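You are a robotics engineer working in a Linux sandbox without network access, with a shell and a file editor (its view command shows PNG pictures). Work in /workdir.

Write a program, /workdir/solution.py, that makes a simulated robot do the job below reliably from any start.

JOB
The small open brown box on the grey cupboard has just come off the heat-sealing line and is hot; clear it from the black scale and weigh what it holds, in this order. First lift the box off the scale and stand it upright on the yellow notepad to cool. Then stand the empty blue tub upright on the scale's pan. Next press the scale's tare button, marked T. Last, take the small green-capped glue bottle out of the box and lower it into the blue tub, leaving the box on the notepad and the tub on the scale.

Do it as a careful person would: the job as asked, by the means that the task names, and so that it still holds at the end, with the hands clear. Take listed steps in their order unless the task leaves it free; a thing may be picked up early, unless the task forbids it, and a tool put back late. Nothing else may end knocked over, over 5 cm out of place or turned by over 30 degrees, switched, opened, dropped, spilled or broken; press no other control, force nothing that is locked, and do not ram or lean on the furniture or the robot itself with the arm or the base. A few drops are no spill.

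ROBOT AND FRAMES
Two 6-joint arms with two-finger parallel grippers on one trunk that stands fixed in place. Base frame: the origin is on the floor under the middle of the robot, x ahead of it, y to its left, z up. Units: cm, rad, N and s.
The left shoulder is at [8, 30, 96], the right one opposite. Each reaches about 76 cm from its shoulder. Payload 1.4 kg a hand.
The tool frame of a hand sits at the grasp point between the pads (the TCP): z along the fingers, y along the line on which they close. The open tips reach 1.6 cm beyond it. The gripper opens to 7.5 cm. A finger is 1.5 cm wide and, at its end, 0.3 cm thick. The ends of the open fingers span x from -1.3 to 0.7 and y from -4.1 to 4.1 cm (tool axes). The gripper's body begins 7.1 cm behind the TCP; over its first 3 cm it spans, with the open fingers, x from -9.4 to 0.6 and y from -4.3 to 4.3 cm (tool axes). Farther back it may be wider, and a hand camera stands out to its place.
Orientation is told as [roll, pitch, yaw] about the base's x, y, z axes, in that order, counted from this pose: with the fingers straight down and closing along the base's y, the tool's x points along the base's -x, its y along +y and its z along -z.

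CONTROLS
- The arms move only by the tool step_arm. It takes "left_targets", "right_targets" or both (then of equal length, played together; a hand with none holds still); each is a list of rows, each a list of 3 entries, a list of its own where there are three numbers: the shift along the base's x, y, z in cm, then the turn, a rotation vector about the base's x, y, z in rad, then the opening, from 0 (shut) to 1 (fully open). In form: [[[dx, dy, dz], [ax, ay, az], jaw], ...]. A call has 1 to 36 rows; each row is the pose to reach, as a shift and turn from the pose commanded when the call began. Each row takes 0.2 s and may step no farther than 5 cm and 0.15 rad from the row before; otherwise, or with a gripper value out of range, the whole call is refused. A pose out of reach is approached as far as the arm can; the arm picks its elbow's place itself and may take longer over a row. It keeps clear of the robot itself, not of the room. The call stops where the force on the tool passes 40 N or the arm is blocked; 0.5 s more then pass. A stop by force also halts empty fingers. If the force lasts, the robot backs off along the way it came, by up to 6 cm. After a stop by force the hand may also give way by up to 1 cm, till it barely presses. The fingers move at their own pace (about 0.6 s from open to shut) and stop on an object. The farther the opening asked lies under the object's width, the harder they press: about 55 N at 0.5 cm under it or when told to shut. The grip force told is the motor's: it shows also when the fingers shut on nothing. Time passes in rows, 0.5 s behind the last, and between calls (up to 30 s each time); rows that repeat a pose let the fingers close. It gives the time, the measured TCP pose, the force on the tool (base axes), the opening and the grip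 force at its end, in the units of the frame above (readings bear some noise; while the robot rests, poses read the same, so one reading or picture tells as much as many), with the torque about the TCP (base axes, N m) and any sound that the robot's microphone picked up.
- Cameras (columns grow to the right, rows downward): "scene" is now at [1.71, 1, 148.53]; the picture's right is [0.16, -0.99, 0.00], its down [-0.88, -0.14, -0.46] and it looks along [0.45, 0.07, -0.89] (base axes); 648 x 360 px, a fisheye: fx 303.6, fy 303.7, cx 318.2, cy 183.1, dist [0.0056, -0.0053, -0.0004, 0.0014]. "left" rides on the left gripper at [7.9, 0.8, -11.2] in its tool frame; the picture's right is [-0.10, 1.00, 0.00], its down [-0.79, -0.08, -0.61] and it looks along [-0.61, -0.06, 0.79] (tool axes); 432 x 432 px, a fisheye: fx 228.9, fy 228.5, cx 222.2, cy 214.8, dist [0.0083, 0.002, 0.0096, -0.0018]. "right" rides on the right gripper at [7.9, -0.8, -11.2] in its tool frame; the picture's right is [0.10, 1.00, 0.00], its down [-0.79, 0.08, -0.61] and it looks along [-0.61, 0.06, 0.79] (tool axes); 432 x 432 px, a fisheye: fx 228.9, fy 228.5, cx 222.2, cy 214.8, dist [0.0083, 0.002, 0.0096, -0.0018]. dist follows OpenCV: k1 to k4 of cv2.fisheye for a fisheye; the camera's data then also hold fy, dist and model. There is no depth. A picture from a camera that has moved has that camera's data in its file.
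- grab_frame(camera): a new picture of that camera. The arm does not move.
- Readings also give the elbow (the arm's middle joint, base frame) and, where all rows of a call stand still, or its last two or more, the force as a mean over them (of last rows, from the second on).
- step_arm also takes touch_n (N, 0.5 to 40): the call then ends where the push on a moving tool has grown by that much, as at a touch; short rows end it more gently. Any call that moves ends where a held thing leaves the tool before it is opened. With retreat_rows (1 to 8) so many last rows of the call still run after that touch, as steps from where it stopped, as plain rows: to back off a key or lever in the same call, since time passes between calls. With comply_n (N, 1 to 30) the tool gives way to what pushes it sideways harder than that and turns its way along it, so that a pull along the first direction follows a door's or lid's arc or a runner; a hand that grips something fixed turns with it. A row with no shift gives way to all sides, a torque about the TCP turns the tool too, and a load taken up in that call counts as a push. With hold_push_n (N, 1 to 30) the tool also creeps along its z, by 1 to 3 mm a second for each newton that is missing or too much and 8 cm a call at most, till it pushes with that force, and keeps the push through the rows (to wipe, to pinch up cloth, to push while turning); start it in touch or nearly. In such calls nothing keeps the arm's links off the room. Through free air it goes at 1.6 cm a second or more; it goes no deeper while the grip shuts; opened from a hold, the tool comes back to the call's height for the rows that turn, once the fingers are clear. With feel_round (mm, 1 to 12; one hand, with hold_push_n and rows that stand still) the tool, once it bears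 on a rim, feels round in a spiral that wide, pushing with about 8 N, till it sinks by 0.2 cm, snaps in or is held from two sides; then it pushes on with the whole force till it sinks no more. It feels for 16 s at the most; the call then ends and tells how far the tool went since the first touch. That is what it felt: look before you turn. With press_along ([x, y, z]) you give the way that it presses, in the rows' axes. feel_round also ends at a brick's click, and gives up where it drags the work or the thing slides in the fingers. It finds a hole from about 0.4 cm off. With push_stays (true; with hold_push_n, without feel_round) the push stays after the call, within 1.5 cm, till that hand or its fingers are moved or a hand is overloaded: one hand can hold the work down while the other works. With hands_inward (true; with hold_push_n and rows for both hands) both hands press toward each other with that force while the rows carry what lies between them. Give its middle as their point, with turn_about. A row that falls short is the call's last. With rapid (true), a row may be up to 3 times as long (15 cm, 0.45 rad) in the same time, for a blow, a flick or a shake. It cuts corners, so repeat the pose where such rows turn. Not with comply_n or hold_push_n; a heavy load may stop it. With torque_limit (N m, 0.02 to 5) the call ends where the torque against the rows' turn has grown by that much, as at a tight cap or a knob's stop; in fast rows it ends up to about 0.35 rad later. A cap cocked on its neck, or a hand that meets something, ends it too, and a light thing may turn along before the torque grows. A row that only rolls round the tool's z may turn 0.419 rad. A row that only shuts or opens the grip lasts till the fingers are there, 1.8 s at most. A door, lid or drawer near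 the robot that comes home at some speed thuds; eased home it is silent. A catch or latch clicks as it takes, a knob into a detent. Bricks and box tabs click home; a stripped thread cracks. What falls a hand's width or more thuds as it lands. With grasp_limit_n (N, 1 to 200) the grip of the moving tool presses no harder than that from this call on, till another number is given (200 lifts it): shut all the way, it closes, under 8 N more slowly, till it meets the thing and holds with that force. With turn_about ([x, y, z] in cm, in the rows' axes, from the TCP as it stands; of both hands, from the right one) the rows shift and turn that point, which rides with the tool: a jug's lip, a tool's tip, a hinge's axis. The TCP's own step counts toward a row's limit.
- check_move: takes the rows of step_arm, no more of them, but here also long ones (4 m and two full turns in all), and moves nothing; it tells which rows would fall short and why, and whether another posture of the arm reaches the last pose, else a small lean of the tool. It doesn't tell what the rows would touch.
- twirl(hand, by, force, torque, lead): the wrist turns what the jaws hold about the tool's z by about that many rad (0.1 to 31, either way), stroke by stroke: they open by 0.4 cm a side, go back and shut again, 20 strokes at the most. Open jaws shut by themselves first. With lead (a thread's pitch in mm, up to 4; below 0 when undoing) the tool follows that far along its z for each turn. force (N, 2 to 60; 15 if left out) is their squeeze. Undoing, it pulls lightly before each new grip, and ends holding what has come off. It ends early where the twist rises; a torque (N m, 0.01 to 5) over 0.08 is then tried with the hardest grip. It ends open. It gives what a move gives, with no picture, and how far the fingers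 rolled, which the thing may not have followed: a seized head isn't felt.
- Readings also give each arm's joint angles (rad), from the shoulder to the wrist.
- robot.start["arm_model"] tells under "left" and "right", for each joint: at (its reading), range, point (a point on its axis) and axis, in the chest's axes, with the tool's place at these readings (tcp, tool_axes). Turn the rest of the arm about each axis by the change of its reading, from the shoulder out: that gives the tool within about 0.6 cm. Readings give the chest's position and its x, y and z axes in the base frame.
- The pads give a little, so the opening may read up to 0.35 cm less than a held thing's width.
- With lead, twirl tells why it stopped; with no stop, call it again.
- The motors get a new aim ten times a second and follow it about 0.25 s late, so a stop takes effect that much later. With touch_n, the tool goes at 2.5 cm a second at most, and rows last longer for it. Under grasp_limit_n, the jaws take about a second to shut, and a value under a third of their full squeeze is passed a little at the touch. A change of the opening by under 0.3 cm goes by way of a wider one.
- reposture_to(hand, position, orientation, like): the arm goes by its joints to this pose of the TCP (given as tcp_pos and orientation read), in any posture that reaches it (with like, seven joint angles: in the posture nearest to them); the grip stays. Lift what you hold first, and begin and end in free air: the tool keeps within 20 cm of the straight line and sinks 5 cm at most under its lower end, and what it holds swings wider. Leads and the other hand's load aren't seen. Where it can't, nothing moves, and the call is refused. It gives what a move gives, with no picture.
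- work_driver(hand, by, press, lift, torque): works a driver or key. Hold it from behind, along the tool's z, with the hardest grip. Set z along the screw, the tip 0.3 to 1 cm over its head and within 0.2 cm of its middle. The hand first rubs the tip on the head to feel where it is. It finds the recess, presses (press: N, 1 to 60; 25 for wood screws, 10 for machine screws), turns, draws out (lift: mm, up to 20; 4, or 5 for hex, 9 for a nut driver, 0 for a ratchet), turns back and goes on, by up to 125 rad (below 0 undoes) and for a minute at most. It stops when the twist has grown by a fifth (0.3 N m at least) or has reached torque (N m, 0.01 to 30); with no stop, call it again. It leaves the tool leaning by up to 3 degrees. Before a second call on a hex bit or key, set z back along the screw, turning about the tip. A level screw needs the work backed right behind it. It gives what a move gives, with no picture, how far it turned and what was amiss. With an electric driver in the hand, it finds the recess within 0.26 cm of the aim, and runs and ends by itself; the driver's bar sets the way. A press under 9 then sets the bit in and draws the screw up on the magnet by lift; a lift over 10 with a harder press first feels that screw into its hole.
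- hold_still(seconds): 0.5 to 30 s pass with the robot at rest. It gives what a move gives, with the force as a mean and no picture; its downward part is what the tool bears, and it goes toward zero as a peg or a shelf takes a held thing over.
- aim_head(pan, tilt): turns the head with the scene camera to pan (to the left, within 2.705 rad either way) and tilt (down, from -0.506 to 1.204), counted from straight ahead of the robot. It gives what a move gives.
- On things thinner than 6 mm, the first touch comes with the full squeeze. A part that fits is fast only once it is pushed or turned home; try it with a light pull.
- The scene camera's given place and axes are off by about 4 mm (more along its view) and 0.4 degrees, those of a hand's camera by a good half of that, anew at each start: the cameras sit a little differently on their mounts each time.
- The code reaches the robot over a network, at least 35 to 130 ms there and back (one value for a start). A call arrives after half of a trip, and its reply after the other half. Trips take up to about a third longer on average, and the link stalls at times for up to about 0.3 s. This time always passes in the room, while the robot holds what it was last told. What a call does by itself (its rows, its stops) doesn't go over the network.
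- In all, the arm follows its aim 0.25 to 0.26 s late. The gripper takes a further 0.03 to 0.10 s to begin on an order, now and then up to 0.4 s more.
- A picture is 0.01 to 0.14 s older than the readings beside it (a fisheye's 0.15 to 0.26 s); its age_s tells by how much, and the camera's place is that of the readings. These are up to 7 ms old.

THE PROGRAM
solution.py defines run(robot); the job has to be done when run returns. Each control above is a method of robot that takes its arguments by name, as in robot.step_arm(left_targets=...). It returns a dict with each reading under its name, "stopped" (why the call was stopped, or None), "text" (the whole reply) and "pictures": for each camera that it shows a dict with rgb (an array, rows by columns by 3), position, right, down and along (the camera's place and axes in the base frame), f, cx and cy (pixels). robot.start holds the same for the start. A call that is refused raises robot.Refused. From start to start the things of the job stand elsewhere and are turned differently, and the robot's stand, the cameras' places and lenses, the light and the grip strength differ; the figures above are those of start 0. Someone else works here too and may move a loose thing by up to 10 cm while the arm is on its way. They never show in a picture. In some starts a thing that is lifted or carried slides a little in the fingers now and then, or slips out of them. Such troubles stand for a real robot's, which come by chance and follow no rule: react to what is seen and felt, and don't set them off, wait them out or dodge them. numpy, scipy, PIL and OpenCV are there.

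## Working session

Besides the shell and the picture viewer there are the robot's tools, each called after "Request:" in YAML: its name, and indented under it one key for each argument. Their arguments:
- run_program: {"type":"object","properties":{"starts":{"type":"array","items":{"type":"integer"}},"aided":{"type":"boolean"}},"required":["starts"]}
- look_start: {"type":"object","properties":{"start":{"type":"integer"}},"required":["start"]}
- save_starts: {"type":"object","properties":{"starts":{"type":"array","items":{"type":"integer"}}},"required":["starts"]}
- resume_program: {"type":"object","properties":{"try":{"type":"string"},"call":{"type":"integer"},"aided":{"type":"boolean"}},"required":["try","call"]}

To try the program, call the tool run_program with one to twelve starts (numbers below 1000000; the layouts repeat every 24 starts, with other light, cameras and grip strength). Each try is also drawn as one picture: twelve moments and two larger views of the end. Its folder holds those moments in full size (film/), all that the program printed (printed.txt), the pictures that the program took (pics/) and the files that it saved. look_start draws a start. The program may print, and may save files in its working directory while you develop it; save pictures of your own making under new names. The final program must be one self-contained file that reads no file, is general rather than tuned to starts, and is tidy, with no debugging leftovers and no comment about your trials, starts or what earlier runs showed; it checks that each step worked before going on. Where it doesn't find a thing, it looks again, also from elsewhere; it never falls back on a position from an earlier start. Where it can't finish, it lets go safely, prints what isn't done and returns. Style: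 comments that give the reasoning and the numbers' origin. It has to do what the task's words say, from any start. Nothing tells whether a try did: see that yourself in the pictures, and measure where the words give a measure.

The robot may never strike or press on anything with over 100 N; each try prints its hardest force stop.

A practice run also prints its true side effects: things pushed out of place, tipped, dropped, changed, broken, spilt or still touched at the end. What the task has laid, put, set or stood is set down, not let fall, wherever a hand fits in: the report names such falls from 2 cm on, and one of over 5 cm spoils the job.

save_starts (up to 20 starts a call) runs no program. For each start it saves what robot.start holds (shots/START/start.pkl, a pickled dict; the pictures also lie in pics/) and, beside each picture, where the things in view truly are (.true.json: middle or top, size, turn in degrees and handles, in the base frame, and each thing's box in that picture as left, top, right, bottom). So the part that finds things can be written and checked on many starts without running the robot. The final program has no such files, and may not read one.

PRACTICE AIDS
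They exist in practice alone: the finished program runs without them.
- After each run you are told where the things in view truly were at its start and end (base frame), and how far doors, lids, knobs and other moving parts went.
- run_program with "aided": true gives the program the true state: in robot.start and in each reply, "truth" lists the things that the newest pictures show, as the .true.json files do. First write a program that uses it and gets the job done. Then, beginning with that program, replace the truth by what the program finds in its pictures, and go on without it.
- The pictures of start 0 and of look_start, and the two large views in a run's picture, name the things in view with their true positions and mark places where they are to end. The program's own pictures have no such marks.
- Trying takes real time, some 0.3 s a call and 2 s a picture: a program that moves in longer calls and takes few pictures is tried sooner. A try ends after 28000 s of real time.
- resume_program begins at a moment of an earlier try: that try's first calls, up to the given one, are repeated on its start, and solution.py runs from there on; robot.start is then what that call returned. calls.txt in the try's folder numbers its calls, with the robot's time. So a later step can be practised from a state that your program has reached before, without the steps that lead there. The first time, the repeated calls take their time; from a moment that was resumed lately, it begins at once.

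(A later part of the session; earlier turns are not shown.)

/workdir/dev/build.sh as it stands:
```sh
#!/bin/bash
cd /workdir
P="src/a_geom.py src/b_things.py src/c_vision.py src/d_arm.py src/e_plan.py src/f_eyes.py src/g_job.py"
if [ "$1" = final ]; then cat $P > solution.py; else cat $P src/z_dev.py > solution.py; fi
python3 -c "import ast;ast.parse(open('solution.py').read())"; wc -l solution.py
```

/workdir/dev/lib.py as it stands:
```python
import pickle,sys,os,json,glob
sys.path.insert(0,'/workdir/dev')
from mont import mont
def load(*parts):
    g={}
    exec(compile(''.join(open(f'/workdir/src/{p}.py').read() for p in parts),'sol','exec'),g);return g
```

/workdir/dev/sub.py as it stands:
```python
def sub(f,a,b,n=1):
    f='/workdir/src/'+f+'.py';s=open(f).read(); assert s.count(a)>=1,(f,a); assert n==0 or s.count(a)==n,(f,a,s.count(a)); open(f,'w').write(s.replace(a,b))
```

```bash
cd /workdir && cat src/g_job.py
```

```text
# ------------------------------------------------------------------ the job

STEPS = {"box": "standing the box on the notepad", "tub": "standing the tub on the scale",
         "tare": "taring the scale", "bottle": "lowering the bottle into the tub"}
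Held = namedtuple("Held", "arm name grip gap origin")
FREE, CARRY, FINE = 1.0, 3.0, 8.0           # paces: 1 is about 15 cm a second on average
PINCHED = {"box": (0.08, 0.9), "tub": (0.08, 1.1), "bottle": (1.9, 3.4)}    # openings that mean a hold
HEAD_AIMS = [(0.1, 0.75), (-0.15, 0.85), (0.35, 0.65)]      # pan and tilt; each shows the whole top
ZERO_WIDTH = 3.3                            # the display's "0 g" is 2.7 cm wide, and each digit adds 1.15


class Setback(Exception):
    """A step did not go as planned. The job looks again and goes on from what it sees."""


def parked(arm):
    """Beside the head's view of the cupboard, and well before its front edge."""
    return pose([34, 44 * arm.side, 106], leaning(0.9, 0.0))


def lookout(arm, world, tool, gap):
    """A pose behind and above a grip, from which the hand's camera sees into things."""
    ahead = unit(tool[:3, 2] * [1, 1, 0])
    home = homeward(arm, tool)
    over = max(np.arccos(-tool[2, 2]) - rad(46), 0)
    for rise, back, dip in itertools.product((8, 6.5, 5), (8, 11), (over, over / 2, 0)):
        at = nudged(tool, np.r_[rise * UP + back * unit(home - 2 * ahead), dip * np.cross(UP, ahead)])
        if np.isfinite(arm.strain(at)) and clearance(world, put(at, hand_points(gap))) > 1.5:
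            return at
    return shifted(tool, 5 * UP + 9 * home)


def backed_off(world, tool, gap, room):
    """The tool drawn out of a grip, half upward and half along its fingers, till it is over all rims."""
    way = unit(UP - tool[:3, 2])
    filled = [(SHAPES[name], inv(world[name])) for name in world.keys() & SKINS.keys()]
    for far in np.arange(0, 12, 0.25):
        points = put(shifted(tool, far * way), hand_points(gap))
        if all(solid.gap(put(frame, points)).min() > room for solid, frame in filled):
            break
    return shifted(tool, far * way)


class Job:
    def __init__(self, robot):
        self.robot, self.arms = robot, [Arm("left"), Arm("right")]
        self.world, self.grey, self.seen, self.missed = {}, {}, set(), set()
        self.held, self.heard, self.tared, self.presses = None, "", False, 0
        self.left, self.head_aims = list(STEPS), itertools.cycle(HEAD_AIMS)
        for arm in self.arms:
            arm.note(robot.start)
            arm.aimed = arm.read

    # ---- moving

    def call(self, control, **arguments):
        reply = getattr(self.robot, control)(**arguments)
        self.heard = str(reply.get("heard"))
        for arm in self.arms:
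            arm.note(reply)
        if self.held:
            self.follow()
        return reply

    def follow(self):
        """The held thing and its content go with the hand; once the fingers are shut, it has fallen."""
        arm, name, grip = self.held[:3]
        at = arm.at() @ inv(grip)
        if arm.gap < PINCHED[name][0]:
            print(f"The {name} has slipped out of the fingers.")
            self.held, at = None, at_rest(self.world, name, standing(*at[:2, 3], TABLE + 2, yaw_of(at))).at
        change = at @ inv(self.world[name])
        for rider in riders(self.world, name):
            self.world[rider] = change @ self.world[rider]

    def steer(self, arm, change, pace):
        """Moves the arm's aim along a straight line, starting and ending softly.

        Near the straight arm a short way takes a wide swing of the elbow, and that makes the soft
        arm bounce. So the aim stays short of it, and the rows are spaced by the joints' angles too.
        """
        end = nudged(arm.aimed, change) @ arm.error
        change = change + np.r_[max(arm.posture(end).span - SPAN_MOST, 0) * homeward(arm, end), 0, 0, 0]
        shares = np.linspace(0, 1, 41)
        angles = arm.posture(np.array([nudged(arm.aimed, share * change) for share in shares]) @ arm.error)[2:]
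        # At their fastest the rows step 1.57 times their mean: 4.7 cm or 0.12 rad.
        plain = max(norm(change[:3]) / 3.0, norm(change[3:]) / 0.075, 1e-6) / 40
        efforts = np.r_[0, np.cumsum(np.maximum(np.abs(np.diff(angles)).max(0) / 0.1, plain))]
        count = int(pace * efforts[-1]) + 2
        parts = -(-count // 36)
        eased = (1 - np.cos(np.linspace(0, np.pi, -(-count // parts) + 1))) / 2
        for part in range(parts):
            marks = np.interp((part + eased) / parts * efforts[-1], efforts, shares)
            steps = np.outer(marks[1:] - marks[0], change)
            rows = [[step[:3].tolist(), step[3:].tolist(), arm.jaw / FULL_GAP] for step in steps]
            held = self.held
            stopped = self.call("step_arm", **{arm.name + "_targets": rows})["stopped"]
            arm.aimed = arm.read if stopped else nudged(arm.aimed, steps[-1])
            if stopped or self.held is not held:
                raise Setback(f"The {arm.name} arm's move was cut short ({stopped}).")

    def go(self, arm, path, pace):
        """Places are aimed at from where the tool reads, which takes out the friction's lag.

        Turns are not: chasing the sticky wrist would only throw the fingertips about.
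        """
        for target in path:
            self.steer(arm, np.r_[(arm.reading_for(target) - arm.read)[:3, 3], arm.turn_toward(target)], pace)
            self.check_free(arm)

    def check_free(self, arm):
        """The soft arm gives way long before it feels much: a touch shows as more lag than friction makes.

        Friction leaves the free tool up to 0.8 cm aside of its aim, 0.9 over, 2.4 under and 3.5 degrees off.
        """
        lag = arm.lag()
        if norm(lag[:2]) > 1.7 or not -3.8 < lag[2] < 2.0 or norm(lag[3:]) > rad(6):
            raise Setback(f"The {arm.name} hand is held up.")

    def settle(self, arm, target, aside, high):
        """Nudges the aim until the tool is within these distances of the target's place."""
        for _ in range(5):
            off = (target - arm.at())[:3, 3]
            off[2] *= abs(off[2]) > high
            if norm(off) < aside:
                break
            self.steer(arm, np.r_[0.8 * off, 0, 0, 0], FINE)
            self.check_free(arm)

    def creep(self, arm, target):
        """Goes in short steps, each aimed anew, so that friction can't take the tool off its line."""
        self.go(arm, dense([arm.at(), target], 1.3)[1:], FINE / 2)

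    def ease(self, arm):
        """Takes back what the aim lies sideways or downward beyond the tool, so that it stops pressing."""
        lag = arm.lag()
        self.steer(arm, np.r_[lag[:2], max(lag[2], 0), lag[3:] * (norm(lag[3:]) > rad(4))], FREE)

    def travel(self, arm, target, pace=FREE):
        way = free_way(arm, self.world, arm.at(), target, arm.jaw)
        if way is None:
            raise Setback(f"There is no free way for the {arm.name} hand.")
        self.go(arm, way.poses, pace)

    def set_jaws(self, arm, gap, step=FULL_GAP):
        """Steps of under 0.3 cm would make the jaws open wider first."""
        count = max(int(abs(gap - arm.jaw) / step), 1)
        gaps = list(np.linspace(arm.jaw, gap, count + 1)[1:]) + [gap]
        arm.jaw, arm.sag = gap, np.zeros(3)
        self.call("step_arm", **{arm.name + "_targets": [[[0, 0, 0], [0, 0, 0], g / FULL_GAP] for g in gaps]})

    def park(self, arm):
        """Draws an empty hand out from among the things and takes it out of the head's view."""
        target = parked(arm)
        if norm((arm.at() - target)[:3, 3]) > 4:
            way = None
            if self.world:
                self.creep(arm, backed_off(self.world, arm.at(), arm.jaw, 1.5))
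                way = free_way(arm, self.world, arm.at(), target, arm.jaw)
            self.go(arm, way.poses if way else [shifted(arm.at(), 4 * UP + 8 * homeward(arm, arm.at())), target], FREE)

    # ---- looking

    def look(self, arm=None):
        """Takes the head's picture and a hand's, and corrects what is known of hand and things."""
        held = self.held
        self.call("hold_still", seconds=0.5)            # pictures are up to 0.26 s old
        if self.held is not held:
            raise Setback("The hand is empty.")
        pictures = {}
        for camera in ("scene", arm.name) if arm else ("scene",):
            pictures[camera] = self.robot.grab_frame(camera=camera)["pictures"][camera]
        scene = Scene(self.arms, self.world, pictures, self.grey, self.held)
        self.seen, self.missed = scene.explain()
        self.world = scene.world()
        if "bottle" in self.world and "bottle" not in scene.carried:
            self.world["bottle"] = at_rest(self.world, "bottle", self.world["bottle"]).at
        if arm:
            marks = np.array([[0, 0]] + [score[1] for name, score in scene.scores.items() if name not in scene.carried])
            if self.held or surplus(marks, 0) > 25:
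                arm.correct(scene.hands[arm.name].at, surplus(marks, 0.65) > 25)
        if self.held:
            self.held = self.held._replace(grip=inv(self.world[self.held.name]) @ arm.at())
        return scene

    def watch(self, arm, *needed):
        """A look on the way: nothing may have been moved, and what is needed must not be gone."""
        before = dict(self.world)
        scene = self.look(arm)
        for name in [name for name in THINGS if name not in scene.carried]:
            change = change_between(before[name], self.world[name])
            moved = max(norm(change[:3]), 10 * abs(np.sin(change[5])) * (name != "bottle")) > (1.5 if name in needed else 3)
            if moved or (name in needed and name in self.missed):
                raise Setback(f"The {name} is not where it was.")
        return scene

    def overlook(self, arm):
        """Shows the scale and its surroundings to a hand's camera from a safe distance."""
        if not arm.known():
            mount = mount_of(arm, self.robot.grab_frame(camera=arm.name)["pictures"][arm.name])
            arm.mount = arm.mount if mount is None else mount
        target = self.world["scale"][:3, 3] if "scale" in self.world else np.array([60.0, 0, TABLE])
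        place = np.array([target[0] - 19, target[1] + np.clip(30 * arm.side - target[1], -16, 16), 107])
        tool = pose(place, leaning(rad(42), np.arctan2(*(target - place)[1::-1]) * 0.7))
        self.travel(arm, shifted(tool, max(arm.posture(tool).span - 48, 0) * homeward(arm, tool)))
        scene = self.look(arm)
        self.park(arm)
        return scene

    def survey(self):
        """Finds the things with the arms out of the way, if need be with the head turned or by a hand.

        The bottle may be hidden in the box; it is looked for when its turn comes.
        """
        for arm in self.arms:
            self.park(arm)
        unseen = set(THINGS) - {"bottle"}
        for eye in [None] * len(HEAD_AIMS) + self.arms:
            self.overlook(eye) if eye else self.look()
            unseen -= self.seen
            if not unseen:
                return
            self.turn_head()
        raise Setback("Not found: " + ", ".join(sorted(unseen)) + ".")

    def turn_head(self):
        pan, tilt = next(self.head_aims)
        self.call("aim_head", pan=pan, tilt=tilt)

    # ---- moving a thing

    def plan(self, name, takers):
        move = plan_move(self.arms, self.world, name, takers)
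        if move is None:
            raise Setback(f"No grip of the {name} is in reach.")
        if abs(move.gap - move.arm.jaw) > 0.1:
            self.set_jaws(move.arm, move.gap)
        return move

    def take(self, name):
        """Closes in on a thing, looking after each stage, and grips it. Returns its goal."""
        move = self.plan(name, self.arms)
        arm = move.arm
        self.travel(arm, lookout(arm, self.world, self.world[name] @ move.grip, move.gap))
        self.watch(arm, name)
        move = self.plan(name, [arm])

        def aim(room=None):
            tool = self.world[name] @ move.grip
            return backed_off(self.world, tool, move.gap, room) if room else tool

        aside = 0.15 if name == "bottle" else 0.25
        sighted = name in self.seen
        self.travel(arm, aim(2.2), CARRY)
        self.watch(arm, name)
        if not sighted and name not in self.seen:
            raise Setback(f"The {name} is not to be seen.")
        self.creep(arm, aim(0.7))
        self.settle(arm, aim(0.7), 0.25, 0.5)
        self.watch(arm, name)
        self.settle(arm, aim(0.7), aside, 0.6)
        self.creep(arm, aim())
        self.settle(arm, aim(), aside, 0.3)
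        self.watch(arm, name)
        self.settle(arm, aim(), aside + 0.05, 0.45)
        self.set_jaws(arm, 0.0, 0.45)
        if not PINCHED[name][0] < arm.gap < PINCHED[name][1]:
            self.set_jaws(arm, move.gap, 0.45)
            raise Setback(f"The fingers did not close on the {name}.")
        self.held = Held(arm, name, inv(self.world[name]) @ arm.at(), move.gap, self.world[name])
        return move.goal

    def lift(self):
        """Takes the held thing up and out of what it stands in, unless it is free already."""
        arm, name, grip = self.held[:3]
        start = self.world[name]
        source = holder_at(self.world, name, start)
        feet = put(start, FEET[name])
        lacking = 1 - (feet[:, 2] - levels_under(self.world, feet)).min() / 2
        shares = np.linspace(0, 1, 5)[1:] if source else [min(lacking, 1)]
        if source and is_tipped(start):
            # Its foot has to swing off one wall before its cap may leave the other.
            upright = way_out(arm, start, grip, source, 0.0)
            self.creep(arm, shifted(arm.at(), 1.5 * UP))
            self.creep(arm, nudged(arm.at(), np.r_[1.2 * UP, change_between(arm.at(), upright)[3:] / 3]))
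            self.creep(arm, upright)
        if shares[-1] > 0.2:
            path = [way_out(arm, start, grip, source, share) for share in shares]
            self.go(arm, path, FINE)
            if (path[-1] - arm.at())[2, 3] > 0.4:
                self.go(arm, path[-1:], FINE)

    def level(self):
        """Turns a lifted container upright, as the tall bottle in it falls over at little more than 5 degrees."""
        arm, name, grip = self.held[:3]
        # After a rise, some 40 % of the wrist's lag is friction; the rest is the load's and stays.
        arm.sag = 0.6 * arm.lag()[3:] @ arm.read[:3, :3]
        tool = pose(arm.at()[:3, 3], turn(yaw_of(self.world[name]) * UP) @ grip[:3, :3])
        if not np.isfinite(arm.strain(tool, SPAN_MOST)):
            return arm.at()
        self.go(arm, [tool], FINE)
        return tool

    def deliver(self, goal=None):
        """Carries the held thing to the goal, else to the best place in reach, and sets it down."""
        arm, name, grip = self.held[:3]
        self.lift()
        self.watch(arm)
        if name in CONTAINERS and self.held.grip[2, 3] > max(CONTAINERS[name].height, grip[2, 3] + 0.35):
            print(f"The {name} has sunk to the fingertips; it is put back for a new grip.")
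            goal = self.held.origin
        start = self.level() if name in CONTAINERS else arm.at()
        way = goal is not None and carrying_way(arm, self.world, name, start, self.held.grip, goal)
        if not way:
            move = plan_move(self.arms, self.world, name, [arm], self.held.grip)
            goal = move.goal if move else self.held.origin
            way = carrying_way(arm, self.world, name, start, self.held.grip, goal)
        if not way:
            raise Setback(f"There is no free way for the {name}.")
        support = support_of(self.world, name, goal)
        local = inv(self.world.get(support, np.eye(4))) @ goal

        def place():
            return self.world.get(support, np.eye(4)) @ local

        def aim(share):
            return way_out(arm, place(), self.held.grip, holder_at(self.world, name, place()), share)

        self.go(arm, way.poses[:-1] + [shifted(way.poses[-1], 0.5 * UP)], CARRY)
        self.watch(arm, support)
        self.settle(arm, aim(1), 0.3, 1.2)
        self.go(arm, [aim(share) for share in ((0.8, 0.55, 0.3, 0.12) if support in CONTAINERS else (0.65,))], FINE)
        self.watch(arm)
        self.set_down(place())

    def set_down(self, goal):
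        """Lowers the held thing upright onto its place until it sinks no more, and lets go."""
        arm, name, grip, gap = self.held[:4]
        self.settle(arm, shifted(goal, 1.2 * UP) @ grip, 0.2, 1.2)
        stalled = 0
        for _ in range(16):
            off, was = (goal @ grip - arm.at())[:3, 3], arm.read[2, 3]
            self.steer(arm, np.r_[0.6 * off[:2] * (off[2] < -0.5), -0.4, arm.turn_toward(goal @ grip)], FINE)
            stalled = stalled + 1 if off[2] > -0.6 and was - arm.read[2, 3] < 0.12 else 0
            print("   lower %.2f lag %.2f" % (self.world[name][2, 3] - goal[2, 3], arm.lag()[2]))
            if stalled == 2 or arm.lag()[2] > 1.7:
                break
        self.steer(arm, np.r_[0, 0, 0.7, 0, 0, 0], FINE)
        self.held = None
        self.set_jaws(arm, max(gap, 4.0) if name == "bottle" else gap, 0.45)

    # ---- the scale

    def face_scale(self):
        """Brings shut fingers over the T key. Returns the arm, and its pose at some height over the key."""
        arm, grip = plan_press(self.arms, self.world)

        def aim(height, back=0):
            return shifted(self.world["scale"] @ grip, [-back, 0, height])

        self.set_jaws(arm, 0.0)
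        self.travel(arm, aim(7, 3))
        return arm, aim

    def shows_zero(self, arm):
        width = lettering_width(self.look(arm).views[1], self.world["scale"])
        print("   width", width)
        if width is None:
            raise Setback("The display can't be read.")
        return width < ZERO_WIDTH

    def tare(self):
        """Presses the T key with the shut fingertips; the display must then show a single digit."""
        arm, aim = self.face_scale()
        self.watch(arm, "scale")
        self.go(arm, [aim(3)], CARRY)
        self.watch(arm, "scale")
        self.creep(arm, aim(0.8))
        self.watch(arm, "scale")
        self.settle(arm, aim(0.8), 0.15, 0.5)
        # The arm yields about 0.5 cm per newton; each further press is a little firmer.
        self.presses, clicked = self.presses + 1, False
        for _ in range(12):
            off = (aim(0) - arm.at())[:3, 3]
            self.steer(arm, np.r_[0.6 * off[:2], -0.7, 0, 0, 0], FINE / 2)
            print("   press", -off.round(2), arm.lag()[:3].round(1))
            if clicked or arm.lag()[2] > min(2 + self.presses, 5):
                break
            clicked = "click" in self.heard             # one more step then takes the key home
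        self.ease(arm)
        self.go(arm, [aim(3), aim(7, 3)], CARRY)
        self.tared = self.shows_zero(arm)
        if not self.tared:
            raise Setback("The display does not show 0 g.")

    def bottle_weighs(self):
        """Whether the scale bears the bottle, for when the tub's walls hide it from the head."""
        arm = self.face_scale()[0]
        zero = self.shows_zero(arm)
        self.park(arm)
        return not zero

    # ---- the whole

    def steps_left(self):
        """What is still to do as things stand, in the task's order."""
        world = self.world
        # A box on the notepad is moved again if the bottle is out of reach there, but not elsewhere on it.
        awkward = (np.isinf(bottle_prices(self.arms, world, world["box"][None], on_pan(world["scale"], [0]), 0.2)).any()
                   and goals_for(self.arms, world, "box")[1].min() < OUT_OF_REACH)
        done = {"box": margin_on("pad", world["pad"], "box", world["box"]) > -0.3 and not awkward,
                "tub": margin_on("scale", world["scale"], "tub", world["tub"]) > -0.3,
                "tare": self.tared,
                "bottle": holder_of(world, world["bottle"]) == "tub" and ("bottle" in self.seen or self.bottle_weighs())}
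        return [step for step in STEPS if not done[step]]

    def advance(self):
        """Does what is due as things now stand."""
        if self.held:
            # While something else is lost from sight, the load goes back so that the head can search.
            self.deliver(self.held.origin if self.missed - {"bottle"} else None)
        self.survey()
        for arm in self.arms:
            if not arm.known():
                self.overlook(arm)
        self.left = self.steps_left()
        if self.left[:1] == ["tare"]:
            self.tare()
        elif self.left:
            if self.left[0] == "tub" and "bottle" in self.left:
                self.tared = False                      # the tare has to follow the tub
            self.deliver(self.take(self.left[0]))

    def attempt(self, action, *arguments):
        """Tells whether an action went through. After a setback no hand is left pressing on anything."""
        try:
            action(*arguments)
            return True
        except (Setback, self.robot.Refused) as reason:
            print("Setback:", reason)
            for arm in self.arms:
                with contextlib.suppress(Setback, self.robot.Refused):
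                    self.ease(arm)
            return False

    def give_up(self):
        """Stands a held thing back where it came from, or else where it is, and clears the hands."""
        if self.held:
            self.attempt(self.deliver, self.held.origin)
        if self.held:
            self.attempt(self.set_down, at_rest(self.world, self.held.name, self.world[self.held.name]).at)
        for arm in self.arms:
            self.attempt(self.park, arm)
        print("Not done: " + "; ".join(STEPS[step] for step in self.left) + ".")

    def work(self):
        self.turn_head()
        setbacks = 0
        for _ in range(24):                             # four steps, and room for new grips and setbacks
            setbacks += not self.attempt(self.advance)
            if not self.left:
                print("DONE")
                return
            if setbacks > 7:
                break
        self.give_up()


def run(robot):
    Job(robot).work()
```

```bash
cd /workdir && cat dev/rp.sh dev/worst.py dev/sub.py && cat src/z_dev.py && ls dev && ls runs 2>/dev/null | tail -5; ls; nproc
```

```text
#!/bin/bash
# rp.sh RUNS... [NAME=value]: replay in two processes
export OMP_NUM_THREADS=1; cd /workdir/dev; python3 replay.py "$@"
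import pickle,numpy as np,sys
O=pickle.load(open('replay.pkl','rb'));lim=float(sys.argv[1]) if len(sys.argv)>1 else 1.0;last={}
for o in O:
    bad=[n for n,e in o['E'].items() if np.linalg.norm(e)>lim]
    tilt=np.ndim(o['post']) and np.degrees(np.linalg.norm(o['post'][3:5]))>2.2
    key=(o['d'],tuple(bad),bool(tilt))
    if (bad or tilt) and key!=last: print(o['d'][9:],o['call'],o['arm'],o['held'],{n:o['E'][n].round(1).tolist() for n in bad},'TILT' if tilt else '',' '.join('%s[%s]'%(n[:3],','.join('%d:%d'%(p,100*q) for p,q in s)) for n,s in o['scores'].items()))
    last=key
def sub(f,a,b,n=1):
    f='/workdir/src/'+f+'.py';s=open(f).read(); assert s.count(a)>=1,(f,a); assert n==0 or s.count(a)==n,(f,a,s.count(a)); open(f,'w').write(s.replace(a,b))


# ---- development only
import pickle, traceback, time, io, contextlib


class Recorder:
    def __init__(self, robot):
        self.robot, self.start, self.Refused, self.log = robot, robot.start, robot.Refused, [("start", {}, robot.start)]
        self.truth, self.last, self.looks, self.bias = {}, robot.start, [], None

    def __getattr__(self, name):
        def call(**arguments):
            reply = getattr(self.robot, name)(**arguments)
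            self.log.append((name, arguments, reply))
            if name == "grab_frame":
                self.truth.update({t["name"]: t for t in reply.get("truth", [])})
            else:
                self.last = reply
            if reply.get("stopped"):
                print("   call", len(self.log) - 1, "stopped:", reply["stopped"])
            for key in reply:
                if key == "heard" and reply[key]:
                    print("   call", len(self.log) - 1, key, reply[key])
            return reply
        return call


TRUE_NAMES = {"box": "small open box", "tub": "blue tub", "pad": "notepad", "scale": "kitchen scale", "bottle": "lid"}
MIDDLES = {"box": 6.1, "tub": 4.4, "pad": .4, "scale": .9, "bottle": 9.9}


def trace(self, scene, arm):
    r = self.robot
    out = "#%d %s" % (len(r.log) - 1, arm.name[0] if arm else "-")
    if arm:
        hand = scene.hands[arm.name]
        c = change_between(hand.prior, hand.at)
        out += " dh%.1f/%.1f" % (norm(c[:3]), np.degrees(norm(c[3:])))
    for name in THINGS:
        if name in scene.scores:
            t = r.truth.get(TRUE_NAMES[name])
            e = t and put(self.world[name], np.array([[0, 0, MIDDLES[name]]]))[0] - t["centre"]
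            if t and name == "scale" and r.bias is None:
                r.bias = e
            e = t and e - (0 if r.bias is None else r.bias)
            score = scene.scores[name]
            if name in self.missed or getattr(self, "meant", [0])[0] == name or (t and norm(e) > 0.7) or score[:, 0] @ (score[:, 1] - .7) < -2:
                out += " %s%s[%s]" % (name[:3], "!" if name in self.missed else "" if name in self.seen else "?",
                                      ",".join("%d:%d" % (n, 100 * s) for n, s in score))
                if t:
                    out += "(%.1f %.1f %.1f%s)" % (*e, " tilt%d" % t["tilt"] if t.get("tilt") else "")
    if arm:
        out += " lag%s" % change_between(arm.aimed, arm.read)[:3].round(1)
        if getattr(self, "meant", None):
            c = change_between(self.world[self.meant[0]] @ self.meant[1].grip, arm.at())
            out += " off%s/%.0f" % (np.array([c[:3] @ unit(arm.at()[:3, 2] * [1, 1, 0]), c[:3] @ arm.at()[:3, 1], c[2]]).round(2), np.degrees(norm(c[3:])))
    if self.held:
        at = self.world[self.held.name]
        slid = scene.bodies[self.held.name].at
        out += " HELD z%.2f lean%.1f gap%.2f slid%.1f/%.0f" % (at[2, 3], np.degrees(lean_of(at)), self.held.arm.gap, norm(slid[:3, 3]), np.degrees(norm(turn_of(slid[:3, :3]))))
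    r.truth = {}
    r.looks.append((len(r.log) - 1, scene.before))
    print(out)
    if hasattr(type(r.robot), "draw"):
        r.robot.draw(self, scene, len(r.log) - 1)


def say(self, m, name):
    p = self.world[name] @ m.grip
    self.meant = name, m
    print("PLAN %s %s > %s gap %.1f pitch %.0f yaw %.0f grip %s span %.1f/%.1f price %.1f" % (
        name, m.arm.name, m.goal[:3, 3].round(1), m.gap, np.degrees(np.arccos(-p[2, 2])), np.degrees(np.arctan2(p[1, 2], p[0, 2])),
        m.grip[:3, 3].round(1), m.arm.posture(p).span, m.arm.posture(m.goal @ m.grip)[0], m.price))


job_look, job_plan, job_mount = Job.look, Job.plan, mount_of


def traced_look(self, arm=None):
    scene = job_look(self, arm)
    trace(self, scene, arm)
    return scene


def traced_plan(self, name, takers):
    move = job_plan(self, name, takers)
    if len(takers) == 1:
        say(self, move, name)
    return move


def mount_of(arm, picture):
    out = job_mount(arm, picture)
    if out is None:
        print("NO MOUNT")
    return out


Job.look, Job.plan = traced_look, traced_plan
scene_init = Scene.__init__


def kept_init(self, arms, world, pictures, grey, held):
    self.before = ([dict(vars(a)) for a in arms], dict(world), list(pictures), dict(grey), held and (held.arm.name, *held[1:]))
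    scene_init(self, arms, world, pictures, grey, held)


Scene.__init__ = kept_init
real_run = run


def run(robot):
    recorder = Recorder(robot)
    if hasattr(type(robot), "draw"):
        return real_run(recorder)
    text, began = io.StringIO(), time.time()
    with contextlib.redirect_stdout(text):
        try:
            real_run(recorder)
        except Exception:
            print("CRASH", traceback.format_exc())
    text.write("real %.0f s, own %.0f s\n" % (time.time() - began, time.process_time()))
    open("trace.txt", "w").write(text.getvalue())
    for name, arguments, reply in recorder.log:
        reply.pop("text", None) if not reply.get("stopped") else None
    pickle.dump((recorder.log, recorder.looks), open("log.pkl", "wb"))
base.pkl
bounce.py
build.sh
col.pkl
col.py
cols.py
cols012.pkl
cols013.pkl
dep.py
e1.py
endchk.py
err.py
fg.py
first.py
gaps.py
hands.pkl
hands.py
jo.py
jo2.py
jo3.py
kin.pkl
kin.py
kin0.py
kin2.py
lag.py
lib.py
m0.png
m1.png
m2.png
m3.png
mock.py
mont.py
multi.py
p13.txt
pics.py
pl.py
pl2.py
r0.txt
r1.txt
reach.py
replay.pkl
replay.py
rp.sh
see.py
shape.py
slides.py
spans.py
sub.py
sum.sh
t1.py
t2.py
t3.py
t4.py
t5.py
t6.py
tab.py
tip.py
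tip2.py
tipfit.py
tipfit2.py
tips.py
topple.py
tr.sh
tri.py
tru.py
why.py
win.py
worst.py
z.png
z1.png
z2.png
z3.png
023_start419
023_start420
023_start421
023_start422
023_start423
dev
pics
runs
shots
solution.py
src
src_old3
src_old4
src_old5
start0
2
```

```bash
cd /workdir && cat dev/replay.py && cat dev/endchk.py && cat dev/sum.sh && cat dev/mock.py | head -120
```

```text
"""replay.py RUN... [NAME=value ...]: the current estimator on logged runs"""
from lib import *
import io,contextlib,cv2
G=load('a_geom','b_things','c_vision','d_arm','e_plan','f_eyes','g_job')
for a in sys.argv[1:]:
    if '=' in a: exec(a,G)
globals().update(G);np.set_printoptions(precision=2,suppress=True,linewidth=200)
TN={"box":("small open box",6.1),"tub":("blue tub",4.4),"pad":("notepad",.4),"scale":("kitchen scale",.9),"bottle":("lid",9.9)}
try: HANDS={(d,x['call']):x for d,_,o in pickle.load(open('/workdir/dev/hands.pkl','rb')) for x in o}
except Exception: HANDS={}
class Stub:
    def __init__(s,log): s.log=log;s.start=log[0][2];s.i=0
    def __getattr__(s,n):
        def call(**k):
            s.i+=1;assert s.log[s.i][0]==n,(s.i,n,s.log[s.i][0]);return s.log[s.i][2]
        return call
def replay(d,upto=9999,verbose=False):
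    log,looks=pickle.load(open(d+'/log.pkl','rb'));lk=dict(looks);st=Stub(log);job=G['Job'](st);A={a.name:a for a in job.arms};out=[];bias=None;scene=None
    begins={c-len(v[2]):c for c,v in looks}
    while st.i<min(len(log)-1,upto):
        i=st.i+1;nm,a,r=log[i]
        if i in begins:
            c=begins[i];cams=lk[c][2];arm=A[cams[1]] if len(cams)>1 else None;prior=arm and arm.at()
            try: scene=job.look(arm)
            except Setback: st.i=c;continue
            T={t['name']:t for k in range(i,c+1) for t in log[k][2].get('truth',[])};E={}
            for n,(tn,h) in TN.items():
                if tn in T and n in job.world: E[n]=put(job.world[n],np.array([[0,0,h]]))[0]-T[tn]['centre']
            if bias is None: bias=np.mean([E[n] for n in E if n!='bottle'],0) if E else np.zeros(3)
            E={n:e-bias for n,e in E.items()};x=HANDS.get((d,c));good=x and x['good']>.85 and x['n']>40
            o=dict(d=os.path.basename(d),call=c,E=E,arm=arm and arm.name,held=job.held and job.held.name,missed=set(job.missed),seen=set(job.seen),scores=scene.scores,
                prior=good and change_between(x['true'],prior),post=good and change_between(x['true'],arm.at()),
                lean=job.held and TN[job.held.name][0] in T and (np.degrees(lean_of(job.world[job.held.name])),T[TN[job.held.name][0]].get('tilt',0)))
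            out.append(o)
            if verbose: print(c,o['arm'],o['held'],' '.join('%s%s[%s]%s'%(n[:3],'!' if n in job.missed else '' if n in job.seen else '?',','.join('%d:%d'%(p,100*q) for p,q in s),E[n].round(1) if n in E and norm(E[n])>.4 else '') for n,s in scene.scores.items()),np.round(o['lean'],1) if o['lean'] else '')
        elif nm=='grab_frame':
            st.i=i;arm=A[a['camera']];m=mount_of(arm,r['pictures'][arm.name]);arm.mount=arm.mount if m is None else m
        else:
            arm=nm=='step_arm' and A['left' if 'left_targets' in a else 'right'];rows=arm and a[arm.name+'_targets']
            if arm and job.held and job.held.arm is arm and rows[-1][2]>0: job.held=None
            job.call(nm,**a)
            if arm and rows[0][2]>0 and rows[-1][2]==0 and arm.gap>.08:
                n='bottle' if arm.gap>1.5 else min(('box','tub'),key=lambda n:gap_to(n,put(inv(job.world[n]),arm.at()[None,:3,3]))[0])
                job.held=Held(arm,n,inv(job.world[n])@arm.at(),3,job.world[n])
    return out,job,scene
def runs_of(args):
    return sorted(sum([glob.glob('/workdir/runs/%s_start*'%r) if len(r)==3 and r[0]=='0' else [sorted(glob.glob('/workdir/runs/*_start%s'%r))[-1]] for r in args if '=' not in r and r!='-v'],[]))
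def only_looks(d): return replay(d,verbose='-v' in sys.argv)[0]
if __name__=='__main__':
    import multiprocessing as mp
    with mp.Pool(1 if '-v' in sys.argv else 2) as p: O=sum(p.map(only_looks,runs_of(sys.argv[1:]),1),[])
    pickle.dump(O,open('/workdir/dev/replay.pkl','wb'))
    P=lambda v:np.percentile(v,[50,90,97,100]) if len(v) else ''
    print('looks',len(O))
    for n in TN: print(n,'rest',P([norm(o['E'][n]) for o in O if n in o['E'] and n!=o['held'] and not(n=='bottle' and o['held']=='box')]),'held',P([norm(o['E'][n]) for o in O if n in o['E'] and n==o['held']]))
    print('box-bottle',P([norm(o['E']['box']-o['E']['bottle']) for o in O if 'box' in o['E'] and 'bottle' in o['E'] and o['call']<100]))
    print('held-support',P([norm((o['E'][o['held']]-o['E'][s])) for o in O if o['held'] in o['E'] for s in [{'box':'pad','tub':'scale','bottle':'tub'}[o['held']]] if s in o['E']]))
    print('lean err',P([abs(np.subtract(*o['lean'])) for o in O if o['lean'] and o['held']!='bottle']))
    for k in('prior','post'): print(k,'tilt',P([np.degrees(norm(o[k][3:5])) for o in O if np.ndim(o[k]) and o['call']>20]))
    print('missed',[(o['d'][9:],o['call'],*o['missed']) for o in O if o['missed']]);print('unseen in survey',[(o['d'][9:],o['call'],*(set(THINGS)-o['seen'])) for o in O if not o['arm'] and len(o['seen'])<5])
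    L=[abs(np.subtract(*o['lean'])) for o in O if o['lean'] and o['held']=='bottle'];print('bottle lean err',P(L))
    print('hand-view share',{n:np.percentile([o['scores'][n][1,1] for o in O if o['arm'] and n in o['scores'] and o['scores'][n][1,0]>30],[2,10,25,50]).round(2).tolist() for n in TN})
"""margins of the end states, from the reported truth in the logs"""
from see import *
for d in sorted(sum([glob.glob('/workdir/runs/%s_start*'%r) for r in sys.argv[1:]],[])):
    log,looks=pickle.load(open(d+'/log.pkl','rb'));T={}
    for nm,a,r in log: T.update({t['name']:t for t in r.get('truth',[])})
    st=lambda n,dy=0:standing(*T[n]['centre'][:2],0,rad(T[n]['yaw']+dy))
    print(d[-3:],'box %.1f tub %.1f'%(margin_on('pad',st('notepad',90),'box',st('small open box')),margin_on('scale',st('kitchen scale',90),'tub',st('blue tub'))),end=' | ')
#!/bin/bash
# sum.sh RUN : plans and setbacks of every start
for d in /workdir/runs/$1_start*; do echo -n "== ${d##*start}: "; awk '/^#/{c=$1} /slid/{split($NF,a,"[d/]"); if(a[2]>0.6||a[3]>4) print c,$NF} !/^#|lower|press|width|click|real/{print c, $0}' $d/trace.txt | sed -e 's/ grip \[[^]]*\]//; s/ span.*//; s/ yaw [-0-9]*//; s/PLAN //; s/ > \[[^]]*\]//; s/ gap /g/; s/ pitch /p/; s/ left/ L/; s/ right/ R/; s/Setback/SB/' | cut -c1-150 | paste -sd'|' ; done
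"""Offline smoke test: kinematic robot, flat-coloured ray-cast pictures.  mock.py START [event ...]"""
from lib import *
import cv2,time
G=load('a_geom','b_things','c_vision','d_arm','e_plan','f_eyes','g_job','z_dev');globals().update(G)
from pl import true_world
np.set_printoptions(precision=2,suppress=True,linewidth=200)
class Mock:
    class Refused(Exception): pass
    def draw(self,*a): pass
    def __init__(s,start,events):
        s.w=true_world(start);d=pickle.load(open(f'/workdir/shots/{start%24}/start.pkl','rb'));s.d=d;s.events=events
        s.a={n:Arm(n) for n in('left','right')};s.held=None;s.n=0;s.tare=0;s.head=d['head pan, tilt'];s.rays={};s.count={}
        r=np.random.default_rng(start)
        for n,a in s.a.items():
            a.note(d);a.aimed=a.read.copy();a.error=nudged(np.eye(4),r.normal(size=6)*([.5]*3+[.025]*3));a.cam=inv(a.read)@camera_pose(d['pictures'][n])
        s.start={**d,**s.reply()}
    def reply(s,stopped=None):
        o={'stopped':stopped,'text':'','t':s.n}
        for n,a in s.a.items():
            o.update({n+'_tcp_pos':list(a.read[:3,3]),n+'_orientation':list(Rotation.from_matrix(a.read[:3,:3]@STRAIGHT_DOWN).as_euler('xyz')),n+'_finger_gap':a.gap,
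              n+'_elbow':list((np.array([8,30*a.side,96])+a.posture(a.at())[1])/2+[0,0,12]),n+'_contact_force':[0,0,0]})
        return o
    def hold_still(s,seconds): return s.reply()
    def aim_head(s,pan,tilt): s.head=pan,tilt;return s.reply()
    def put_thing(s,name,at):
        if holder_of(s.w,s.w['bottle'])==name: s.w['bottle']=at@inv(s.w[name])@s.w['bottle']
        s.w[name]=at
    def level(s,name,at):
        h=name=='bottle' and holder_of(s.w,standing(*at[:2,3],84))
        return s.w[h][2,3]+CONTAINERS[h].floor if h else levels_under(s.w,at[None,:3,3])[0]
    def drop(s,lie=False):
        a,name,g=s.held;at=s.w[name];z=s.level(name,at);print('      [mock] %s let go %.1f high'%(name,at[2,3]-z))
        s.put_thing(name,standing(*at[:2,3],z,yaw_of(at)));s.held=None
        if lie: s.w[name]=lie(s,name)
    def step_arm(s,left_targets=None,right_targets=None,**k):
        s.n+=1
        for n,rows in(('left',left_targets),('right',right_targets)):
            if not rows: continue
            a=s.a[n];assert 1<=len(rows)<=36;prev=np.zeros(6);base=a.aimed
            for r in rows:
                c=np.r_[r[0],r[1]];assert norm((c-prev)[:3])<=5 and norm((c-prev)[3:])<=.15 and 0<=r[2]<=1,(c,prev);prev=c
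                a.aimed=nudged(base,c);a.read=a.aimed.copy();a.gap=r[2]*7.5
                if not np.isfinite(a.strain(a.at(),51.7)): print('      [mock] out of reach',a.posture(a.at())[0].round(1))
                if s.held and s.held[0] is a:
                    name=s.held[1];wd=2.55 if name=='bottle' else .2
                    if a.gap>wd+.2: s.drop();continue
                    a.gap=wd;at=a.at()@inv(s.held[2]);low=s.level(name,at)-at[2,3]
                    if low>0 and lean_of(at)<.3: a.read=shifted(a.read,low*UP)
                    s.put_thing(name,a.at()@inv(s.held[2]))
                elif not s.held:
                    for name in('bottle','box','tub'):
                        line=put(inv(s.w[name])@a.at(),np.array([[.3,y,.8] for y in np.linspace(-.4,.4,9)]))
                        if a.gap<(2.7 if name=='bottle' else .3) and gap_to(name,line).min()<.1: s.held=a,name,inv(s.w[name])@a.at();a.gap=2.55 if name=='bottle' else .2;s.count[name]=s.count.get(name,0)+1;break
                tip=(inv(s.w['scale'])@a.at()@np.r_[FINGERTIP,1])[:3]-BUTTON
                if a.gap<.1 and norm(tip[:2])<3 and tip[2]<-.2:
                    a.read=shifted(a.read,(-.2-tip[2])*UP)
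                    if norm(tip[:2])<1.1 and tip[2]<-1: s.tare=s.weight()
                skip=(s.held[1],) if s.held else ()
                if a.gap>1 and clearance(s.w,put(a.at(),hand_points(a.gap)),skip)<-.1 and not (a.gap<2.9 and len(set(map(str,[q[0] for q in rows])))==1): print('      [mock] touch',s.n,{m:round(gap_to(m,put(inv(t)@a.at(),hand_points(a.gap))).min(),1) for m,t in s.w.items()})
                for e in list(s.events):
                    out=e(s,a)
                    if out: s.events.remove(e)
                    if isinstance(out,str): return s.reply(out)
        return s.reply()
    def weight(s):
        return sum(m for n,m in(('box',20),('tub',45),('bottle',45)) if outside(put(inv(s.w['scale']),s.w[n][None,:3,3]),SCALE_SIZE[:2])[0]<0 and not(s.held and s.held[1]==n))
    def grab_frame(s,camera):
        p=dict(s.d['pictures'][camera])
        if camera=='scene':
            R=turn([0,0,s.head[0]])@turn([0,s.head[1],0]);told=true=pose([3.7,.8,151.1],np.array([-R[:,1],-R[:,2],R[:,0]]).T)
        else: a=s.a[camera];told,true=a.read@a.cam,a.at()@a.cam
        p.update(position=told[:3,3],right=told[:3,0],down=told[:3,1],along=told[:3,2])
        v=View(p,Body(np.eye(4)))
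        if camera not in s.rays: s.rays[camera]=v.rays(np.stack(np.meshgrid(np.arange(v.width),np.arange(v.height)),-1)).reshape(-1,3).astype(np.float32)
        rays=s.rays[camera]@true[:3,:3].T.astype(np.float32);eye=true[:3,3];depth=np.full(len(rays),1e3,np.float32);im=np.tile(np.float32([140,150,185]),(len(rays),1))
        parts=[(Solid(block([47,92],[-50,70],[0,82])),np.eye(4),(100,105,112)),(SHAPES['scale'],s.w['scale'],(35,36,42)),(SHAPES['display'],s.w['scale'],(140,160,145)),(SHAPES['pad'],s.w['pad'],(165,170,115)),
          (Solid(disc(3.2,0),disc(3.2,8.8)),s.w['bottle'],(120,70,20)),(Solid(disc(2.7,8.8),disc(2.7,11)),s.w['bottle'],(15,90,55))]
        txt=str(s.weight()-s.tare)+' g'
        for i,ch in enumerate(txt):
            y=(len(txt)/2-i-.5)*1.05
            if ch!=' ': parts.append((Solid(block([-9.3,-8.1],[y-.35,y+.35],[1.9,1.92])),s.w['scale'],(30,35,30)))
        for n,col in(('box',(95,75,35)),('tub',(20,25,110))):
            c=CONTAINERS[n];parts+=[(q,s.w[n],col) for q in SCREENS[n]+[Solid(ring(*c.foot,0,0),ring(*c.foot,0,c.floor))]]
        for a in s.a.values():
            parts+=[(q,b.world(),(40,40,42)) for q,b,_ in a.screens(Body(a.at()))[:-2] if q.gap(put(inv(b.world()),eye[None]))[0]>1]
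            parts+=[(SHAPES[n],a.at()@pose([0,sd*a.gap/2,0]),(40,40,42)) for n,sd in TIPS.items()]
        for q,at,col in parts:
            c=put(at,q.corners);m=c.mean(0)-eye;rr=norm(c-c.mean(0),axis=1).max()
            idx=np.nonzero(rays@unit(m)>(np.sqrt(1-(rr/norm(m))**2) if rr<norm(m) else -1))[0]
            e=put(inv(at),eye[None])[0];en,le=q.crossings(e,e+300*rays[idx]@at[:3,:3]);t=en.max(1)*300
            hit=(t<le.min(1)*300)&(t<depth[idx])&(t>0);depth[idx[hit]]=t[hit];im[idx[hit]]=col
        p['rgb']=cv2.GaussianBlur(im.reshape(v.height,v.width,3),(0,0),.6).astype(np.uint8)
        T=[dict(name=TRUE_NAMES[n],centre=put(at,np.array([[0,0,MIDDLES[n]]]))[0]) for n,at in s.w.items()]
        return dict(pictures={camera:p},truth=T)
def mover(name,d,dyaw=0,near=9):
    def e(s,a):
        if not s.held and gap_to(name,put(inv(s.w[name]),a.at()[None,:3,3]))[0]<near and s.n>8:
            print('      [mock] moved',name);at=nudged(s.w[name],np.r_[d,0,0,0,dyaw]);at[2,3]=82 if name in('pad','scale') else s.level(name,at);s.put_thing(name,at);return True
    return e
def slip(name,after,lie=False):
    def e(s,a):
        if s.held and s.held[1]==name and norm(s.w[name][:3,3]-e.__dict__.setdefault('p',s.w[name][:3,3]))>after:
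            s.drop(lie);a.gap=0;return 'the held thing left the tool'
    return e
def slide(name,after,c):
    def e(s,a):
        if s.held and s.held[1]==name and norm(s.w[name][:3,3]-e.__dict__.setdefault('p',s.w[name][:3,3]))>after:
            at=s.w[name];tcp=a.at()[:3,3];at=shifted(pose(tcp,turn(c[3]*a.at()[:3,1]))@shifted(at,-tcp),c[:3]);s.held=a,name,inv(at)@a.at();print('      [mock] slid');return True
    return e
def lying(yaw): return lambda s,n:standing(*s.w[n][:2,3],s.w[n][2,3]+1.6,yaw)@pose([-3,0,0],turn([0,np.pi/2,0]))
def leaning_in(yaw,lean): return lambda s,n:standing(*s.w[n][:2,3],s.w[n][2,3]+1.6*np.sin(lean),yaw+yaw_of(s.w[holder_of(s.w,s.w[n])]))@pose([0,0,0],turn([0,lean,0]))
if __name__=='__main__':
    m=Mock(int(sys.argv[1]),[eval(e) for e in sys.argv[2:]]);t=time.time();G['run'](m);w=m.w
    print('END box margin %.1f tub margin %.1f tare %d bottle in %s calls %d %.0fs'%(margin_on('pad',w['pad'],'box',w['box']),margin_on('scale',w['scale'],'tub',w['tub']),m.tare,holder_of(w,w['bottle']),m.n,time.time()-t))
```

```bash
cd /workdir/dev && python3 - <<'E'
from sub import sub
sub('c_vision','np.maximum(np.maximum(r, g), b) < 0.62)','np.maximum(np.maximum(r, g), b) < 0.54)')
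E
./build.sh && (time ./rp.sh 022 023) 2>&1 | tail -30
```

```text
1783 solution.py
The bottle has slipped out of the fingers.
looks 899
box rest [0.27 0.59 0.95 1.02] held [0.28 0.55 0.68 1.2 ]
tub rest [0.2  0.37 0.48 7.26] held [0.29 0.52 0.62 1.18]
pad rest [0.32 0.61 0.76 1.32] held 
scale rest [0.13 0.3  0.39 0.61] held 
bottle rest [0.24 0.54 0.71 1.12] held [0.24 0.53 0.63 0.95]
box-bottle [0.14 0.28 0.46 0.58]
held-support [0.29 0.55 0.81 1.27]
lean err [0.32 0.81 1.15 1.73]
prior tilt 
post tilt 
missed [('418', 83, 'tub'), ('419', 299, 'tub'), ('419', 304, 'tub')]
unseen in survey [('401', 334, 'bottle')]
bottle lean err [0.44 1.84 3.1  8.29]
hand-view share {'box': [0.85, 0.95, 0.97, 0.98], 'tub': [0.74, 0.87, 0.94, 0.98], 'pad': [0.62, 0.78, 0.9, 0.98], 'scale': [0.82, 0.93, 0.98, 1.0], 'bottle': [0.73, 0.83, 0.91, 0.96]}

real	5m52.846s
user	11m25.556s
sys	0m2.572s
```

```bash
cd /workdir/dev && cat first.py | head -30; ls ../runs | cut -c1-3 | sort | uniq -c | tr '\n' ' '; ls ../runs/*/log.pkl | wc -l; ls ../shots | wc -l; python3 worst.py 0.9 | head -20
```

```text
from lib import *
import time
globals().update(load('a_geom','b_things','c_vision','d_arm','e_plan','f_eyes','g_job'))
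from pl import true_world
np.set_printoptions(precision=2,suppress=True,linewidth=200)
for s in map(int,sys.argv[1:]):
    d=pickle.load(open(f'shots/{s}/start.pkl','rb'));arms=[Arm('left'),Arm('right')]
    for a in arms:a.note(d)
    t=time.time()
    sc=Scene(arms,{},{'scene':d['pictures']['scene']},{},None)
    seen_,missed=sc.explain((12,9,6,4,3,3));w=sc.world();T=true_world(s)
    print(s,'%.1fs'%(time.time()-t),' '.join('%s%s %d:%d e%.1f/%.0f'%(n,'' if n in seen_ else '!!',sc.scores[n][0,0],100*sc.scores[n][0,1],norm(w[n][:3,3]-T[n][:3,3]),np.degrees(np.arcsin(np.sin(yaw_of(w[n])-yaw_of(T[n]))))) if n in w else n+' NONE' for n in THINGS))
      1 002       1 004       1 005       3 006       1 007       1 008       1 009       4 010       3 011      12 012      12 013      12 014       1 015       1 016       1 017       1 018      12 019       1 020       1 021      12 022      12 023 87
24
401 119 right box {'bottle': [-0.1, 1.8, 0.6]}  sca[82:100,0:0] pad[64:100,70:100] box[17:94,136:98] tub[37:100,0:0] bot[7:0,0:0]
412 140 None None {'box': [-0.6, 0.7, -0.0]}  sca[57:96] pad[88:97] box[40:97] tub[61:98] bot[22:100]
412 168 None None {'box': [-0.7, 0.7, -0.0]}  sca[57:98] pad[88:95] box[39:97] tub[61:98] bot[22:100]
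413 7 None None {'pad': [-0.8, -0.7, -0.0]}  sca[64:98] pad[115:78] box[39:94] tub[54:94] bot[23:100]
413 62 left box {'box': [-0.7, -0.7, 0.0], 'pad': [-0.7, -1.1, -0.0], 'bottle': [-0.5, -0.9, 0.1]}  sca[15:100,0:0] pad[39:100,60:96] box[0:0,241:97] bot[0:0,0:0] tub[54:87,0:0]
413 81 None None {'box': [-0.4, -0.9, 0.0], 'bottle': [-0.6, -0.9, 0.1]}  sca[81:100] pad[92:75] box[38:100] bot[24:100] tub[54:100]
413 86 left None {'box': [-0.4, -0.9, 0.0]}  sca[81:100,10:70] pad[92:71,0:0] box[38:100,0:0] bot[24:100,0:0] tub[34:88,167:95]
413 116 left tub {'box': [-0.4, -0.9, 0.0], 'bottle': [-0.6, -0.9, 0.1]}  sca[49:100,67:100] pad[91:74,0:0] box[38:100,0:0] bot[24:100,0:0] tub[39:100,190:98]
413 176 left None {'box': [-0.5, -0.8, -0.0], 'pad': [-0.4, -0.8, -0.0], 'bottle': [-0.5, -0.9, 0.1]}  sca[0:0,6:66] box[25:100,135:99] bot[11:100,45:97] tub[0:0,0:0] pad[53:100,117:100]
413 212 left bottle {'box': [-0.5, -0.8, -0.0], 'pad': [-0.6, -0.9, -0.0]}  sca[56:100,0:0] box[36:100,27:96] bot[13:84,142:95] tub[33:100,87:100] pad[93:79,45:95]
416 128 left None {'tub': [0.8, 0.4, -0.0]}  sca[83:98,0:0] pad[103:99,0:0] box[61:95,35:97] bot[23:100,0:0] tub[34:85,127:99]
418 83 left None {'tub': [0.0, -7.3, 0.0]}  sca[85:100,0:0] pad[80:96,0:0] box[35:100,0:0] tub[11:0,108:0] bot[22:95,0:0]
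419 57 left box {'box': [0.8, 0.1, 0.9], 'bottle': [0.7, -0.0, 0.9]}  sca[0:0,38:39] pad[53:92,44:100] box[28:75,121:99] tub[50:90,0:0] bot[0:0,0:0]
421 81 None None {'box': [-0.7, 0.6, -0.0]}  sca[85:98] pad[90:100] box[45:97] tub[48:100] bot[21:100]
421 165 None None {'box': [-0.7, 0.6, -0.0]}  sca[60:98] pad[90:100] box[44:97] tub[52:98] bot[21:100]
421 222 None None {'box': [-0.7, 0.6, -0.0]}  sca[60:96] pad[90:100] box[45:97] tub[48:97] bot[28:96]
```

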